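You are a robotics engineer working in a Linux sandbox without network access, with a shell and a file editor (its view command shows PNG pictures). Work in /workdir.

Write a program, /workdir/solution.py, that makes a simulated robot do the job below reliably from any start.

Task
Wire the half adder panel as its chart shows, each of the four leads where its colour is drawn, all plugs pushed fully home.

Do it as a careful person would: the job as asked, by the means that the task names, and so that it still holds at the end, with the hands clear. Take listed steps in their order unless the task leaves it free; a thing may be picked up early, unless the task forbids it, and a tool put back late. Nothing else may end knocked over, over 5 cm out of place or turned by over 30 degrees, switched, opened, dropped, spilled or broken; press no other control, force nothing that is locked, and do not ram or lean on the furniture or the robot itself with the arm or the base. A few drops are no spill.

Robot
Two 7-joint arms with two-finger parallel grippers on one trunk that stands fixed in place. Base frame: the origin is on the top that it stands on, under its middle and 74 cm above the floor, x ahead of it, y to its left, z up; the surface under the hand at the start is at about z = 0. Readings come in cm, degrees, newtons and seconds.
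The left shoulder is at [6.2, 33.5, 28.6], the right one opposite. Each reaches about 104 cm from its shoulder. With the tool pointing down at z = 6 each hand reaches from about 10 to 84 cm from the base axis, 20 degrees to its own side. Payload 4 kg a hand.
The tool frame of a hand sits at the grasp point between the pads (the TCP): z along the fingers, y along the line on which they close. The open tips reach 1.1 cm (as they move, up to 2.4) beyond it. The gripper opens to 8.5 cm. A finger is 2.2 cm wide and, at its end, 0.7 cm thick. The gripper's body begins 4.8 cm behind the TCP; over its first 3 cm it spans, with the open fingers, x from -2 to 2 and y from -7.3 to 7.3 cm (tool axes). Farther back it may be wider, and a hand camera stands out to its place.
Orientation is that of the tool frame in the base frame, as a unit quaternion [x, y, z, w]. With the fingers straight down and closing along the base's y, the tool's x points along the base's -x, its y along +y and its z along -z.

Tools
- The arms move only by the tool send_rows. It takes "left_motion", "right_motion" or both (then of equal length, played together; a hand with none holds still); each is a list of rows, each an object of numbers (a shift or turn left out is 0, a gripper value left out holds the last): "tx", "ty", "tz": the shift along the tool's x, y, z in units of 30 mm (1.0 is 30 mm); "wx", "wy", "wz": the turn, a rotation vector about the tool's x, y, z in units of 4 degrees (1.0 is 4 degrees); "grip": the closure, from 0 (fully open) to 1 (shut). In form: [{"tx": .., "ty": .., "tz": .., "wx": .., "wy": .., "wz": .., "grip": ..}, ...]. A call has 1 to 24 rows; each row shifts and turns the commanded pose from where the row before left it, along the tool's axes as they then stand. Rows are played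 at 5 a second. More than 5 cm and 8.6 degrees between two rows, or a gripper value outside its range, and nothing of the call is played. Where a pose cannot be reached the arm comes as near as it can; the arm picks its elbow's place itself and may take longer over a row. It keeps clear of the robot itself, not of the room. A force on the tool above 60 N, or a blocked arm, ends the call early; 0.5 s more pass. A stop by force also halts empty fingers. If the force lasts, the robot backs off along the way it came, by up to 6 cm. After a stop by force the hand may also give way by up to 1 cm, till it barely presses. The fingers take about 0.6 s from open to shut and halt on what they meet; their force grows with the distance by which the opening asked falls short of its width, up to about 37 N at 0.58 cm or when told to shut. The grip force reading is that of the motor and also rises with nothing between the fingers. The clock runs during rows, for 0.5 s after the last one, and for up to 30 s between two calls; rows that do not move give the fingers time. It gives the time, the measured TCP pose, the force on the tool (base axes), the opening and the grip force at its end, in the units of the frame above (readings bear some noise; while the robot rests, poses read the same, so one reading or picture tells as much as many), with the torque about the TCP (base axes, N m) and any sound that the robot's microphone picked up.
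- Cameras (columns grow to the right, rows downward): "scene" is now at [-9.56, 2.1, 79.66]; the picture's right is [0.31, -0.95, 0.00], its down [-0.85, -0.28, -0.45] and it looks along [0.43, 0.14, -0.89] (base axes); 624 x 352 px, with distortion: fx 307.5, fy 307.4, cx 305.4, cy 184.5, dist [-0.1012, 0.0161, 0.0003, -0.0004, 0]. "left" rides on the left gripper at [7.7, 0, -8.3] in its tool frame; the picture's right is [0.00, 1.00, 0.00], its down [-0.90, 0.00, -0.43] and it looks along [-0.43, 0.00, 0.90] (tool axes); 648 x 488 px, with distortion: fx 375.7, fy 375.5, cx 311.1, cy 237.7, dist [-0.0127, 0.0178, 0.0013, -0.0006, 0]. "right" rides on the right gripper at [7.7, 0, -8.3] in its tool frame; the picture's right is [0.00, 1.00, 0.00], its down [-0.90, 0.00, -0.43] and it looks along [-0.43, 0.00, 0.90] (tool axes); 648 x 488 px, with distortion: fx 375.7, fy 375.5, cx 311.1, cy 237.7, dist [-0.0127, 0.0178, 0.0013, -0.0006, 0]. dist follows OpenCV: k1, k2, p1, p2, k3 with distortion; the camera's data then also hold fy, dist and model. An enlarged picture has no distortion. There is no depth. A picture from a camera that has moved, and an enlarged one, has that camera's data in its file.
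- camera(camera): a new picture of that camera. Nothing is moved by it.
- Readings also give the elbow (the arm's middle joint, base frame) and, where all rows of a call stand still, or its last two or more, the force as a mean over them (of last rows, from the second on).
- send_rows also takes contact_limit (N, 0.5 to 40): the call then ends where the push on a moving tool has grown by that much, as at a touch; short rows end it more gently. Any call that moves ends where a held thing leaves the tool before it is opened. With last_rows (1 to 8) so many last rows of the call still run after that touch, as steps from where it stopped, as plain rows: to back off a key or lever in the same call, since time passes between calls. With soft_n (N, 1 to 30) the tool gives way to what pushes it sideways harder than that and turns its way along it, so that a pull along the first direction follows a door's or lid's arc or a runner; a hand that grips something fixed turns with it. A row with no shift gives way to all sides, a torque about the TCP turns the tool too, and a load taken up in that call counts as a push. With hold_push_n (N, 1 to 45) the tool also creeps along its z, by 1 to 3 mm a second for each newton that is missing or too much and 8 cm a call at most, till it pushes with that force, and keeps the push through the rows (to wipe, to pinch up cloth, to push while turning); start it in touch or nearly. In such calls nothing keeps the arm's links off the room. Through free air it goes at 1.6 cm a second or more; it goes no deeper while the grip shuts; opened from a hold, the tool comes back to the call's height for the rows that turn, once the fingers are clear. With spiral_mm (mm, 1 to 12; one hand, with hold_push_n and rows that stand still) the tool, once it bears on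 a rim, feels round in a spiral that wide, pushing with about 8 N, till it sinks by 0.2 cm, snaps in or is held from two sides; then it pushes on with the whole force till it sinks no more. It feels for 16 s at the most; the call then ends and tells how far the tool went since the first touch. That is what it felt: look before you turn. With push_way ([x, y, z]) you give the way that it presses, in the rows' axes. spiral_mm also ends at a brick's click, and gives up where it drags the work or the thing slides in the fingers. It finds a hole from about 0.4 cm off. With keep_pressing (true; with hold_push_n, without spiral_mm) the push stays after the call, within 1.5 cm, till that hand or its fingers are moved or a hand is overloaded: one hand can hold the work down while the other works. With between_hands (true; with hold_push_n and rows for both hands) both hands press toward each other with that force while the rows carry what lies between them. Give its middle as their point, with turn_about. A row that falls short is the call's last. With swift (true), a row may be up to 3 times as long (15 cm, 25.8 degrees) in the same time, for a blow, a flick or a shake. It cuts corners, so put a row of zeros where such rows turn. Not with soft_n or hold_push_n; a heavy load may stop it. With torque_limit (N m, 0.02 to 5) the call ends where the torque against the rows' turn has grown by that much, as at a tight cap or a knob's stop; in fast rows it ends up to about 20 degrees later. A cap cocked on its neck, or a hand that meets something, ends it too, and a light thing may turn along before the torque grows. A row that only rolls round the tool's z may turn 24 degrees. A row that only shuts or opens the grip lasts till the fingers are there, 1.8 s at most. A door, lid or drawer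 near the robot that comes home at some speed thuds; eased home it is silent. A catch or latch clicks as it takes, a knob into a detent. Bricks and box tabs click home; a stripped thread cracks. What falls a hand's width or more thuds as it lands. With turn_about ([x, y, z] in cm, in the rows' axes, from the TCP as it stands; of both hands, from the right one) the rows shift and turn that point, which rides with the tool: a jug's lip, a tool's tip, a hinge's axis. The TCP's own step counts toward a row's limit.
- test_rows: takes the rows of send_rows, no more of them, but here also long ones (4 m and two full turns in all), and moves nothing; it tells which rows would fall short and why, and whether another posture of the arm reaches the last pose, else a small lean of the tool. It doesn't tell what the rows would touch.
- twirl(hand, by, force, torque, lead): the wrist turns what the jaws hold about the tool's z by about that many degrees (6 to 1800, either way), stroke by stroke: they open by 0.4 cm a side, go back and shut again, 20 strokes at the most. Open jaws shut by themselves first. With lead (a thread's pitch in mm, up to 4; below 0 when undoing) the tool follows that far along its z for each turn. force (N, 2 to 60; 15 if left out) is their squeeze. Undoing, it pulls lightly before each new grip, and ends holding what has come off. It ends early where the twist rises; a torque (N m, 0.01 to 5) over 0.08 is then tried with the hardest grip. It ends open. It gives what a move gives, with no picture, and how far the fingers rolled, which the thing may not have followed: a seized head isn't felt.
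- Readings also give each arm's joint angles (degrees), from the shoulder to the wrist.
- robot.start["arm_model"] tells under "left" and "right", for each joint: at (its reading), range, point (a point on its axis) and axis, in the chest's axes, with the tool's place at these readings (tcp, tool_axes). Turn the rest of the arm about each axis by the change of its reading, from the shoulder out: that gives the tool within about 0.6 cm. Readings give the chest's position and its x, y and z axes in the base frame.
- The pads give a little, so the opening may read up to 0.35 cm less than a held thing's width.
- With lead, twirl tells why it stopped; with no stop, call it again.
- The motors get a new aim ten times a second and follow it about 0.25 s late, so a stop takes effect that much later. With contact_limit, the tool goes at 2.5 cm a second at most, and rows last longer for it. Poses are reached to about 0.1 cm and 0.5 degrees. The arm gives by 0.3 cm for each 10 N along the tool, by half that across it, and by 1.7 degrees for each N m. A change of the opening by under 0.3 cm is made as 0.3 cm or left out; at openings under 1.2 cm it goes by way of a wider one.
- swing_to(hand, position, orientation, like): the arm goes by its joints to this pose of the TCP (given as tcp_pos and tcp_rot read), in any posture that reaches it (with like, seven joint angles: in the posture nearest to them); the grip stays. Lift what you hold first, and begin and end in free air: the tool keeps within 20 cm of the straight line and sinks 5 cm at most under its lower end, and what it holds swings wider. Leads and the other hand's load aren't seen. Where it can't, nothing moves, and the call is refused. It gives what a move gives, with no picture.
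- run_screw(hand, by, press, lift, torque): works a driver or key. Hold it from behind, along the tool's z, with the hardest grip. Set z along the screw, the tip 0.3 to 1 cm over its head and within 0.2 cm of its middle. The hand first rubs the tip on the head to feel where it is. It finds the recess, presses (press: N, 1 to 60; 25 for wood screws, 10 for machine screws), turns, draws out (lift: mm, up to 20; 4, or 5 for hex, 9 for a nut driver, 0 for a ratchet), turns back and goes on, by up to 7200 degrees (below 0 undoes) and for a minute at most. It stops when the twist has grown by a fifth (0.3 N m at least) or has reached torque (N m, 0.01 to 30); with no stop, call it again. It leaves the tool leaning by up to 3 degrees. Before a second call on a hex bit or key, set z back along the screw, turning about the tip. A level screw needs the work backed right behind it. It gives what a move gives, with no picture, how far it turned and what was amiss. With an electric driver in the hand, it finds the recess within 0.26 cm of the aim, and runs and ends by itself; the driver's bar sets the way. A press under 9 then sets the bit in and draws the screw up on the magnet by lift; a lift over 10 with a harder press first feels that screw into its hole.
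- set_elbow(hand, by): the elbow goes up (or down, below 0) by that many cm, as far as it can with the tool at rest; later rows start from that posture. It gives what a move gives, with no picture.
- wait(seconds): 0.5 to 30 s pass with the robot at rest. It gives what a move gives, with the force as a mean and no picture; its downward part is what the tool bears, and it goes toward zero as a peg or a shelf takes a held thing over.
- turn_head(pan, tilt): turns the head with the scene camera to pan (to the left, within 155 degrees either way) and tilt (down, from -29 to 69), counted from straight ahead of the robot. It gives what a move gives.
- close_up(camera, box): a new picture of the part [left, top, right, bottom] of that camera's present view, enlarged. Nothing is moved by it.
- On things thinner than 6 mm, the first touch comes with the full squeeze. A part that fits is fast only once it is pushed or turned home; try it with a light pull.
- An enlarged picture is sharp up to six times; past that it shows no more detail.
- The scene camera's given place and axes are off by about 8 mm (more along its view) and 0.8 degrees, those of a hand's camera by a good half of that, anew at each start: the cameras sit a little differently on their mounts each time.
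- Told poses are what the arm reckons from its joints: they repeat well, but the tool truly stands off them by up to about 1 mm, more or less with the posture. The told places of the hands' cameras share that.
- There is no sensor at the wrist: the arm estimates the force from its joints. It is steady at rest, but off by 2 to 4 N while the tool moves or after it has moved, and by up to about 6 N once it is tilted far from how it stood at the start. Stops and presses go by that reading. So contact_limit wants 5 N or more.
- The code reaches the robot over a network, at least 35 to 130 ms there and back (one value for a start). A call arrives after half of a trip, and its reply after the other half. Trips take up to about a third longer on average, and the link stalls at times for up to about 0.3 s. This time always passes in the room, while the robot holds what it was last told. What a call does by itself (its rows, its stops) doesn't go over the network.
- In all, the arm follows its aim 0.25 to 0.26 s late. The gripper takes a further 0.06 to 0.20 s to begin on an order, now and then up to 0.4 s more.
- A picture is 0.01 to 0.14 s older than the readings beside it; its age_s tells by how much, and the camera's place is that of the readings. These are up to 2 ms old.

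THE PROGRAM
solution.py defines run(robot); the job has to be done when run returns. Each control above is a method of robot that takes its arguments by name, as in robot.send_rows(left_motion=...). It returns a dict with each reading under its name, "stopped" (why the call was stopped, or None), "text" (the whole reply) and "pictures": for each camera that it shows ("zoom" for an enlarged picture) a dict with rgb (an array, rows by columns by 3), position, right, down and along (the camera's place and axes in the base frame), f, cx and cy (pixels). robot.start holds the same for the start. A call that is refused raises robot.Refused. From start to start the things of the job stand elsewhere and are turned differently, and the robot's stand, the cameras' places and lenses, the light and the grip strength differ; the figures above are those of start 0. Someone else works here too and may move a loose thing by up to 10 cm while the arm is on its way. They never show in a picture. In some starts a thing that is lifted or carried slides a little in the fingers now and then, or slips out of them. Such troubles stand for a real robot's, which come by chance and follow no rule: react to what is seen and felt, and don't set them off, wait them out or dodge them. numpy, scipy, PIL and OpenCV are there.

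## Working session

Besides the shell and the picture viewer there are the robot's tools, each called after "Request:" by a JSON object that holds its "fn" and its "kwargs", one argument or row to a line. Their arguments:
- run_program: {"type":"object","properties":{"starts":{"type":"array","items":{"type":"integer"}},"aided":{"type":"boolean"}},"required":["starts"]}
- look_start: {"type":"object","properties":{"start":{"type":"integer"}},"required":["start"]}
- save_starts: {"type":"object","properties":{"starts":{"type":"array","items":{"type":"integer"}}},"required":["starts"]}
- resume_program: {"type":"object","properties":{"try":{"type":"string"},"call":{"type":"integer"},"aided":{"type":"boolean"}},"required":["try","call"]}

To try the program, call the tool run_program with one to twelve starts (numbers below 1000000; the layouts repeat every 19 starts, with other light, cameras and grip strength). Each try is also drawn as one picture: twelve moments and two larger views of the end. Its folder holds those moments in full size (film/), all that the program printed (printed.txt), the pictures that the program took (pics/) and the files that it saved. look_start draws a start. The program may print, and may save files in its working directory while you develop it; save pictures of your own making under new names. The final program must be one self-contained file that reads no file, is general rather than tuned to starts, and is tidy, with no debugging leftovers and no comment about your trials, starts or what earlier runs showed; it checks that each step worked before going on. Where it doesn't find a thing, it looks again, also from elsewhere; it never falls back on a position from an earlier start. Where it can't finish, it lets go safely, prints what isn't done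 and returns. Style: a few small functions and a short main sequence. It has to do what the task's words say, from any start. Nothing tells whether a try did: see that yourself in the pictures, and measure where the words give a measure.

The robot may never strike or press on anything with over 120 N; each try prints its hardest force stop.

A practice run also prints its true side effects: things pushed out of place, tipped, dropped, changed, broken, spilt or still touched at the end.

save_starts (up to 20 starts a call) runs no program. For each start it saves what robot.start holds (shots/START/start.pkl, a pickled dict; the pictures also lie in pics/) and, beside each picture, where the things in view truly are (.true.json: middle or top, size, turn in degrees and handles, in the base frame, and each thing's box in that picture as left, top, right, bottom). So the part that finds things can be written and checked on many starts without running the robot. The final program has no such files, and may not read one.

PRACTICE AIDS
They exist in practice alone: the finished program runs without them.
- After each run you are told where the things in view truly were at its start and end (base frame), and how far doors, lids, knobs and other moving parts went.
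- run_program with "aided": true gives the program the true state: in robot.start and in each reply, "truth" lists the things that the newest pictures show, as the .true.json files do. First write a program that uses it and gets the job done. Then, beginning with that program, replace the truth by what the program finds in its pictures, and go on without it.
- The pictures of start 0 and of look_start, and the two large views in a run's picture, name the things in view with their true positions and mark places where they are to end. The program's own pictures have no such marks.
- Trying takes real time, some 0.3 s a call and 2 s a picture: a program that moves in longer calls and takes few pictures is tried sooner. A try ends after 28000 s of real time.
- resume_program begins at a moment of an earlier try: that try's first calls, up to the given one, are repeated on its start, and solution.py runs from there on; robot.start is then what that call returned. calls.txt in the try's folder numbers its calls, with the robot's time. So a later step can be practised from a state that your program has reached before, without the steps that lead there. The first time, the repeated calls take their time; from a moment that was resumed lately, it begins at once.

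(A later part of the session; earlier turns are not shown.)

View /workdir/pics/m.png

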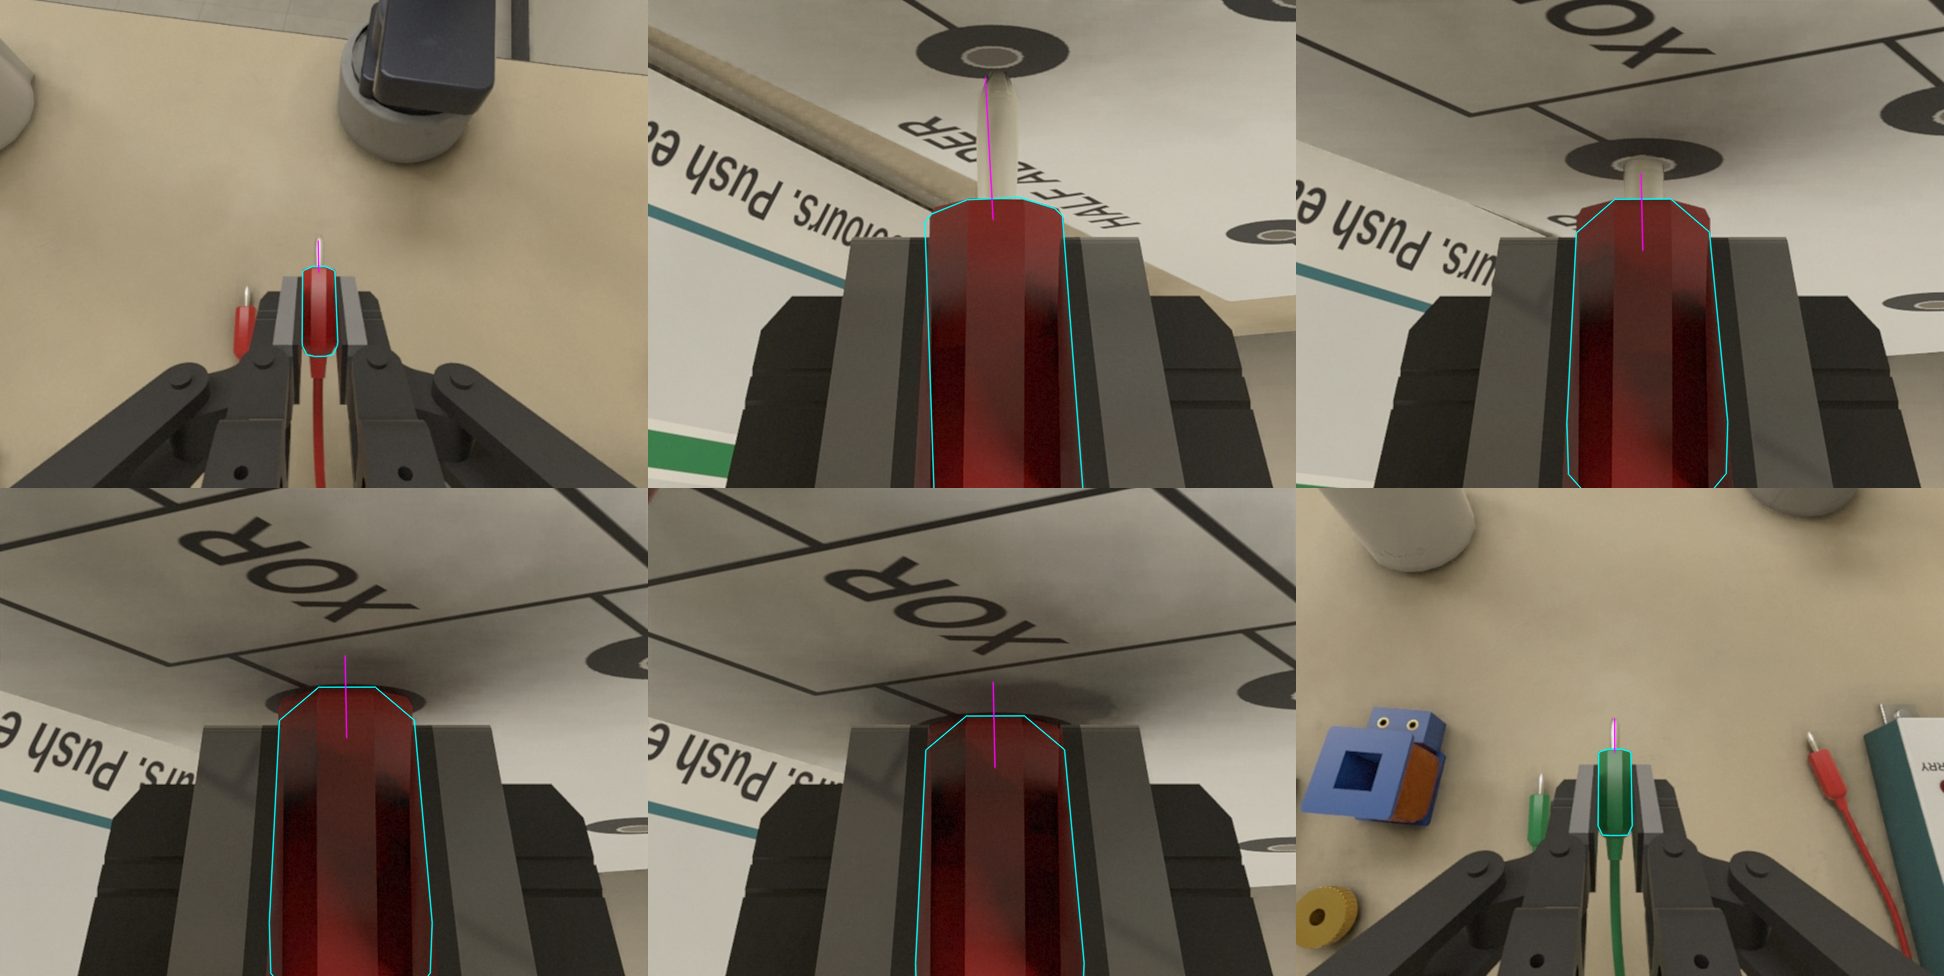

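```bash
cd /workdir; ls; ls src dev runs; cat src/0_head.py; cat src/1_vision.py
```

```text
dev
pics
runs
shots
solution.py
src
start0
dev:
base.py
kin.py
lib.py
mont.py
t1.py
t2.py
t3.py
t4.py
t5.py
t6.py
t7.py
t8.py
t9.py

runs:
002_start1
003_start0
004_start0
005_start1
006_start1
007_start1

src:
0_head.py
1_vision.py
"""Wires the half adder panel as its chart shows.

A plug that lies flat is taken with the hand leaning by about 45 degrees, so that a quarter turn
stands it upright with the hand leaning the other way and its camera facing pin and socket.
Lengths are in cm and angles in degrees. A pose is a 4 x 4 matrix in the base frame. A plug's
frame sits in the middle of its body's front face, with z along the pin.
"""
from functools import reduce

import cv2
import numpy as np
from scipy.ndimage import map_coordinates
from scipy.optimize import least_squares
from scipy.spatial.transform import Rotation

EX, EY, UP = np.eye(3)

# The panel, from the middle of its sockets: the input column, then the gate column, far to near.
SOCKETS = np.array([[x, y, 0.0] for y in (4.2, -4.2) for x in (5.4, 2.2, -2.2, -5.4)])
SOCKET_NAMES = ["A upper", "A lower", "B upper", "B lower", "XOR upper", "XOR lower", "AND upper", "AND lower"]
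SOCKET_RADIUS = 0.73
PANEL_TOP = 3.4

# The chart leans back and draws the sockets enlarged.
CHART_SLOPE, CHART_SCALE = 62.0, 1.49

# Each lead's colour as log(red / green) and log(blue / green), after white balance.
HUES = {"red": (1.45, -0.1), "yellow": (0.27, -1.8), "blue": (-0.55, 0.75), "green": (-1.0, -0.6)}

# The plug: its pin's length, and its eight-sided body as (z, half the width across flats).
PIN = 1.4
BODY = np.array([[r * np.cos(a) / np.cos(np.pi / 8), r * np.sin(a) / np.cos(np.pi / 8), z]
                 for z, r in ((0.0, 0.54), (-0.08, 0.6), (-2.7, 0.6), (-3.0, 0.45))
                 for a in np.pi / 8 + np.arange(8) * np.pi / 4])
CORD_REACH = 26.0

JAWS_OPEN = 0.72
FINGER_CORNER = np.array([-1.1, 0.0, 2.35])
CAMERA_AT = np.array([7.7, 0.0, -8.3])


class Setback(Exception):
    """A step did not work; the caller may look again and start over."""


# ---------------------------------------------------------------- geometry

def unit(v):
    return v / np.linalg.norm(v, axis=-1, keepdims=True)


def turn(axis, degrees):
    """Rotation matrices about one axis, for any array of angles."""
    angle = np.radians(np.asarray(degrees, float))[..., None, None]
    cross = np.cross(np.eye(3), axis)
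    return np.eye(3) + np.sin(angle) * cross + (1 - np.cos(angle)) * (cross @ cross)


def pose(position=(0, 0, 0), rotation=np.eye(3)):
    matrix = np.eye(4)
    matrix[:3, :3], matrix[:3, 3] = rotation, position
    return matrix


def nudge(x):
    """The pose of a shift followed by a rotation vector."""
    return pose(x[:3], Rotation.from_rotvec(x[3:6], degrees=True).as_matrix())


def place(frame, points):
    return np.asarray(points, float) @ frame[:3, :3].T + frame[:3, 3]


def shifted(frame, by):
    return pose(frame[:3, 3] + by, frame[:3, :3])


def axes_of(z, y):
    """The rotation with this z axis and its y axis as near to y as can be."""
    x = unit(np.cross(y, z))
    return np.stack([x, np.cross(z, x), z], -1)


def segment_distance(points, a, b):
    along = np.clip((points - a) @ (b - a) / ((b - a) @ (b - a)), 0, 1)
    return np.linalg.norm(points - a - along[..., None] * (b - a), axis=-1)


def circle(count):
    return turn(UP, np.arange(count) * 360 / count) @ EX


# ---------------------------------------------------------------- vision

class View:
    """A picture and the camera that took it; mount corrects where that sits on its hand."""

    def __init__(self, picture, white=(1, 1, 1), hand=np.eye(4), mount=np.eye(4)):
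        self.picture, self.hand = picture, hand
        self.rgb = picture["rgb"].astype(np.float32) / np.float32(white)
        told = pose(picture["position"], np.stack([picture[k] for k in ("right", "down", "along")], 1))
        self.on_hand = np.linalg.inv(hand) @ told
        self.remount(mount)
        self.focal = np.array([picture["f"], picture.get("fy", picture["f"])])
        self.centre = np.array([picture["cx"], picture["cy"]])
        self.dist = np.array(picture.get("dist", np.zeros(5)), float)
        self.smooth = cv2.GaussianBlur(self.rgb, (0, 0), 0.8)
        self.tints = {}

    def remount(self, mount):
        self.frame = self.hand @ self.on_hand @ mount
        self.eye = self.frame[:3, 3]

    def pixels(self, points):
        local = (points - self.eye) @ self.frame[:3, :3]
        x, y = np.moveaxis(np.clip(local[..., :2] / np.maximum(local[..., 2:], 0.1), -1.5, 1.5), -1, 0)
        k1, k2, p1, p2, _ = self.dist
        r = x * x + y * y
        gain = 1 + k1 * r + k2 * r * r + 2 * p1 * y + 2 * p2 * x
        return self.centre + self.focal * np.stack([x * gain + p2 * r, y * gain + p1 * r], -1)

    def ray(self, pixel):
        x, y = cv2.undistortPoints(((pixel - self.centre) / self.focal).reshape(1, 1, 2), np.eye(3), self.dist).ravel()
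        return unit(self.frame[:3, :3] @ [x, y, 1])

    def scale(self, point):
        """Pixels per cm at a point."""
        return self.focal[0] / max((point - self.eye) @ self.frame[:3, 2], 1.0)

    def shows(self, points):
        pixels = self.pixels(points)
        return ((pixels > 2) & (pixels < np.array(self.rgb.shape[1::-1]) - 3)).all(-1)

    def sample(self, image, points):
        return read_pixels(image, self.pixels(points))

    def tint(self, colour=None):
        """Per pixel, 0 to 1: how surely it has that lead's colour, or that of any lead."""
        if colour is None:
            return reduce(np.maximum, map(self.tint, HUES))
        if colour not in self.tints:
            hue = np.array(HUES[colour], np.float32)
            chroma = np.log((self.smooth[..., ::2] + 4) / (self.smooth[..., 1:2] + 4))
            along, aside = chroma @ hue / (hue @ hue), np.abs(chroma @ [hue[1], -hue[0]]) / (hue @ hue)
            self.tints[colour] = (np.clip((along - 0.25) / 0.25, 0, 1) * (aside < 0.42 * along)).astype(np.float32)
        return self.tints[colour]


def read_pixels(image, pixels):
    return map_coordinates(image, [pixels[..., 1], pixels[..., 0]], order=1)


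def match_dots(view, image, dots, radius, tilt, xs, ys):
    """Where a pattern of bright dots, standing on the table's top, best fits an image: score and pose."""
    rim = np.vstack([0.6 * radius * circle(6), 1.45 * radius * circle(6)])
    pattern = (dots[:, None] + rim @ tilt.T).reshape(-1, 3)
    wanted = unit(np.tile(np.repeat([1.0, -1.0], 6), len(dots)))

    def best(spots, yaws):
        scores = []
        for yaw in yaws:
            seen = view.sample(image, spots[:, None] + pattern @ turn(UP, yaw).T)
            seen -= seen.mean(1, keepdims=True)
            scores.append(seen @ wanted / (np.linalg.norm(seen, axis=1) + 0.3 * image.std()))
        i, j = np.unravel_index(np.argmax(scores), (len(yaws), len(spots)))
        return scores[i][j], spots[j], yaws[i]

    def grid(x, y):
        return np.stack(np.meshgrid(x, y, 0.0), -1).reshape(-1, 3)

    _, spot, yaw = best(grid(np.arange(*xs, 0.6 * radius), np.arange(*ys, 0.6 * radius)), np.arange(-18, 19, 4.5))
    fine = np.linspace(-0.6, 0.6, 9) * radius
    score, spot, yaw = best(spot + grid(fine, fine), yaw + np.arange(-4, 4.1, 0.5))
    return score, pose(spot, turn(UP, yaw))


def find_panel(view, xs=(15, 45), ys=(-20, 45)):
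    """The pose of the middle of the sockets, or None."""
    darkness = 255 - view.smooth.max(2)
    score, frame = match_dots(view, darkness, SOCKETS + PANEL_TOP * UP, SOCKET_RADIUS, np.eye(3), xs, ys)
    return shifted(frame, PANEL_TOP * UP) if score > 0.72 else None


def read_chart(view, panel):
    """The pose of the chart's foot and the colour it draws at each socket, or None."""
    tilt = turn(EY, -CHART_SLOPE)
    dots = (CHART_SCALE * SOCKETS + [14.6, 3.3, 0]) @ tilt.T
    x, y = panel[:2, 3]
    score, foot = match_dots(view, view.tint(), dots, 1.0, tilt, (x + 8, x + 36), (y - 25, y + 25))
    spots = place(foot, dots[:, None] + 0.5 * circle(8) @ tilt.T)
    shares = np.array([view.sample(view.tint(colour), spots).mean(1) for colour in HUES])
    colours = [list(HUES)[i] for i in shares.argmax(0)]
    if score > 0.55 and shares.max(0).min() > 0.5 and sorted(colours) == sorted(2 * list(HUES)):
        return foot, colours
    return None


def socket_middle(view, guess):
    """The middle of a socket's dark ring on the level of the guess, or None if it isn't seen clearly."""
    spokes, radii = circle(48), np.linspace(0.45, 1.0, 40)
    for _ in range(3):
        points = guess + spokes[:, None] * radii[:, None]
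        light = view.sample(view.rgb.max(2), points)
        dark, bright = np.percentile(light, [15, 80])
        edges = 0.45 + 0.55 * np.clip((bright - light) / (bright - dark + 1e-6), 0, 1).mean(1)
        fit = least_squares(lambda x: spokes[:, :2] @ x[:2] + x[2] - edges, [0, 0, SOCKET_RADIUS],
                            loss="cauchy", f_scale=0.02)
        guess = guess + [*fit.x[:2], 0]
    clear = np.mean(np.abs(fit.fun) < 0.04) > 0.65 and abs(fit.x[2] - SOCKET_RADIUS) < 0.06
    return guess if clear and bright > 1.6 * dark and view.shows(points).all() else None


def fit_mount(views, guess):
    """From several views of the sockets: how the camera sits off its told place, and the panel's pose."""
    sightings = []
    for view in views:
        rough = find_panel(view, guess[0, 3] + [-3, 3], guess[1, 3] + [-3, 3])
        found = [] if rough is None else [(s, socket_middle(view, place(rough, s))) for s in SOCKETS]
        found = [(s, view.pixels(middle)) for s, middle in found if middle is not None]
        if len(found) >= 4:
            sightings.append((view, *map(np.array, zip(*found))))
    if len(sightings) < 3:
        return None

    def misfit(x):
        errors = [x[:6], [(x[8] - PANEL_TOP) * 10]]
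        for view, sockets, pixels in sightings:
            view.remount(nudge(x))
            errors.append((view.pixels(sockets @ turn(UP, x[9]).T + x[6:9]) - pixels).ravel())
        return np.concatenate(errors)

    fit = least_squares(misfit, [0] * 6 + [*guess[:3, 3], 0], loss="soft_l1")
    return (nudge(fit.x), pose(fit.x[6:9], turn(UP, fit.x[9]))) if np.median(np.abs(fit.fun)) < 1 else None


def outline(view, colour, plug, reach):
    """Looks for the body's outline within reach of where this pose puts it.

    Gives the model's points that found an edge, the edges, their normals and the share that found one.
    """
    corners = view.pixels(place(plug, BODY))
    hull = cv2.convexHull(corners.astype(np.float32), returnPoints=False).ravel()
    closed = np.append(hull, hull[0])
    run = np.append(0, np.cumsum(np.linalg.norm(np.diff(corners[closed], axis=0), axis=1)))
    at = (np.arange(72) + 0.5) / 72 * run[-1]
    side = np.searchsorted(run, at) - 1
    a, b = closed[side], closed[side + 1]
    points = BODY[a] + ((at - run[side]) / (run[side + 1] - run[side]))[:, None] * (BODY[b] - BODY[a])
    normals = unit(corners[b] - corners[a]) @ [[0, -1], [1, 0]]
    starts, scale = view.pixels(place(plug, points)), view.scale(plug[:3, 3])
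    steps = np.arange(-reach * scale - 1, reach * scale + 1.01, 0.25)

    def profile(image, offset):
        return read_pixels(image, starts[:, None] + normals[:, None] * (steps + offset)[:, None])

    gap, tint = max(2.0, 0.04 * scale), view.tint(colour)
    red, blue = HUES[colour]
    contrast = view.smooth @ np.float32([red, -red - blue, blue])
    drop = (profile(contrast, -1) - profile(contrast, 1)) * np.clip(profile(tint, -gap) - profile(tint, gap) - 0.4, 0, 0.3)
    drop *= np.exp(-0.5 * (steps / steps[-1]) ** 2)
    found = (drop.max(1) > 0) & view.shows(place(plug, points))
    edges = starts + normals * steps[drop.argmax(1)][:, None]
    return points[found], edges[found], normals[found], found.mean()


def fit_plug(views, colour, guess, slack=(1.0, 1.0, 1.0, 15.0, 15.0), reach=0.45):
    """Fits a plug's pose to its outline; slack is how far it may be off in its own x, y, z and turns.

    Gives the pose and, for each view, the share of the outline that agrees with it.
    """
    middle = pose([0, 0, -2.0])

    def moved(x):
        return guess @ middle @ nudge(np.append(x, 0)) @ np.linalg.inv(middle)

    def gaps(x):
        plug = moved(x)
        return [((view.pixels(place(plug, points)) - edges) * normals).sum(1) / (0.7 + 0.012 * view.scale(plug[:3, 3]))
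                for view, (points, edges, normals, _) in zip(views, outlines)]

    x = np.zeros(5)
    for within in (reach, reach, 0.2, 0.1):
        outlines = [outline(view, colour, moved(x), within) for view in views]
        x = least_squares(lambda x: np.concatenate(gaps(x) + [x / slack]), x, x_scale=slack,
                          loss="cauchy", f_scale=max(1.0, 8 * within)).x
    return moved(x), [share * np.mean(np.abs(gap) < 2) if len(gap) else 0.0
                      for gap, (*_, share) in zip(gaps(x), outlines)]


def likeness(views, colour, middles, pins):
    """How well plugs with these middles and pin directions match the colour in the views, up to 1."""
    marks = np.array([(z, side, 1 / 15) for z in (-1.2, -0.6, 0, 0.6, 1.1) for side in (-0.35, 0, 0.35)]
                     + [(z, side, -1 / 20) for z in (-1.0, 0, 1.0) for side in (-0.9, 0.9)]
                     + [(1.9, side, -1 / 12) for side in (-0.35, 0, 0.35)]
                     + [(-1.95, side, -1 / 20) for side in (-0.55, 0.55)]
                     + [(z, 0, 1 / 8) for z in (-1.8, -2.1)])
    total = 0
    for view in views:
        across = unit(np.cross(pins, middles - view.eye))
        points = middles[:, None] + marks[:, :1] * pins[:, None] + marks[:, 1:2] * across[:, None]
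        total = total + view.sample(view.tint(colour), points) @ marks[:, 2] / 1.25
    return total / len(views)


def thick_spots(view, colour):
    """Pixels where the colour is as wide as a plug's body, which a cord is not."""
    scale = view.focal[0] / (view.eye[2] - 2) * abs(view.frame[2, 2])
    mask = cv2.morphologyEx((view.tint(colour) > 0.5).astype(np.uint8), cv2.MORPH_CLOSE, np.ones((3, 3)))
    depth = cv2.distanceTransform(mask, cv2.DIST_L2, 5)
    count, labels, stats, _ = cv2.connectedComponentsWithStats((depth > 0.33 * scale).astype(np.uint8))
    for i in range(1, count):
        area = stats[i, cv2.CC_STAT_AREA] / scale ** 2
        if 0.25 < area < 9:
            spots = np.argwhere(labels == i)[:, ::-1].astype(float)
            yield spots.mean(0)
            if area > 2.2:
                yield from spots[np.linspace(0, len(spots) - 1, 8).astype(int)[1:-1]]


def find_plugs(views, colour):
    """The poses of the plugs of one colour that two views show."""
    pins = (turn(UP, np.arange(0, 360, 15))[:, None] @ turn(EY, [-25, 0, 25, 50, 75]) @ EX).reshape(-1, 3)
    heights = np.arange(0.6, 8, 0.5)
    random = np.random.default_rng(0)
    plugs = []
    for view, spot in [(view, spot) for view in views for spot in thick_spots(view, colour)]:
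        ray = view.ray(spot)
        middles = view.eye + ray * ((heights - view.eye[2]) / min(ray[2], -0.1))[:, None]
        if any(np.linalg.norm(middles - place(plug, [0, 0, -1.5]), axis=1).min() < 0.6 for plug in plugs):
            continue
        tried = np.repeat(middles, len(pins), 0), np.tile(pins, (len(middles), 1))
        for spread in (0.5, 0.3, 0.15, 0.08):
            scores = likeness(views, colour, *tried)
            middle, pin = (np.repeat(part[np.argsort(-scores)[:8]], 60, 0) for part in tried)
            tried = (middle + random.normal(0, spread, middle.shape),
                     unit(pin + random.normal(0, spread / 2, pin.shape)))
        if scores.max() < 0.65:
            continue
        plug, shares = fit_plug(views, colour, lying_pose(middle[0] + 1.5 * pin[0], pin[0]), reach=0.25)
        known = any(np.linalg.norm(place(plug, [0, 0, -1.5]) - place(other, [0, 0, -1.5])) < 1.0 for other in plugs)
        if min(shares) > 0.45 and not known:
            plugs.append(lying_pose(plug[:3, 3], plug[:3, 2]))
    return plugs


def lying_pose(face, pin):
    """A plug's pose with its y axis level and its x axis upward."""
    return pose(face, axes_of(pin, np.cross(pin, UP) + 1e-9 * EY))
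```

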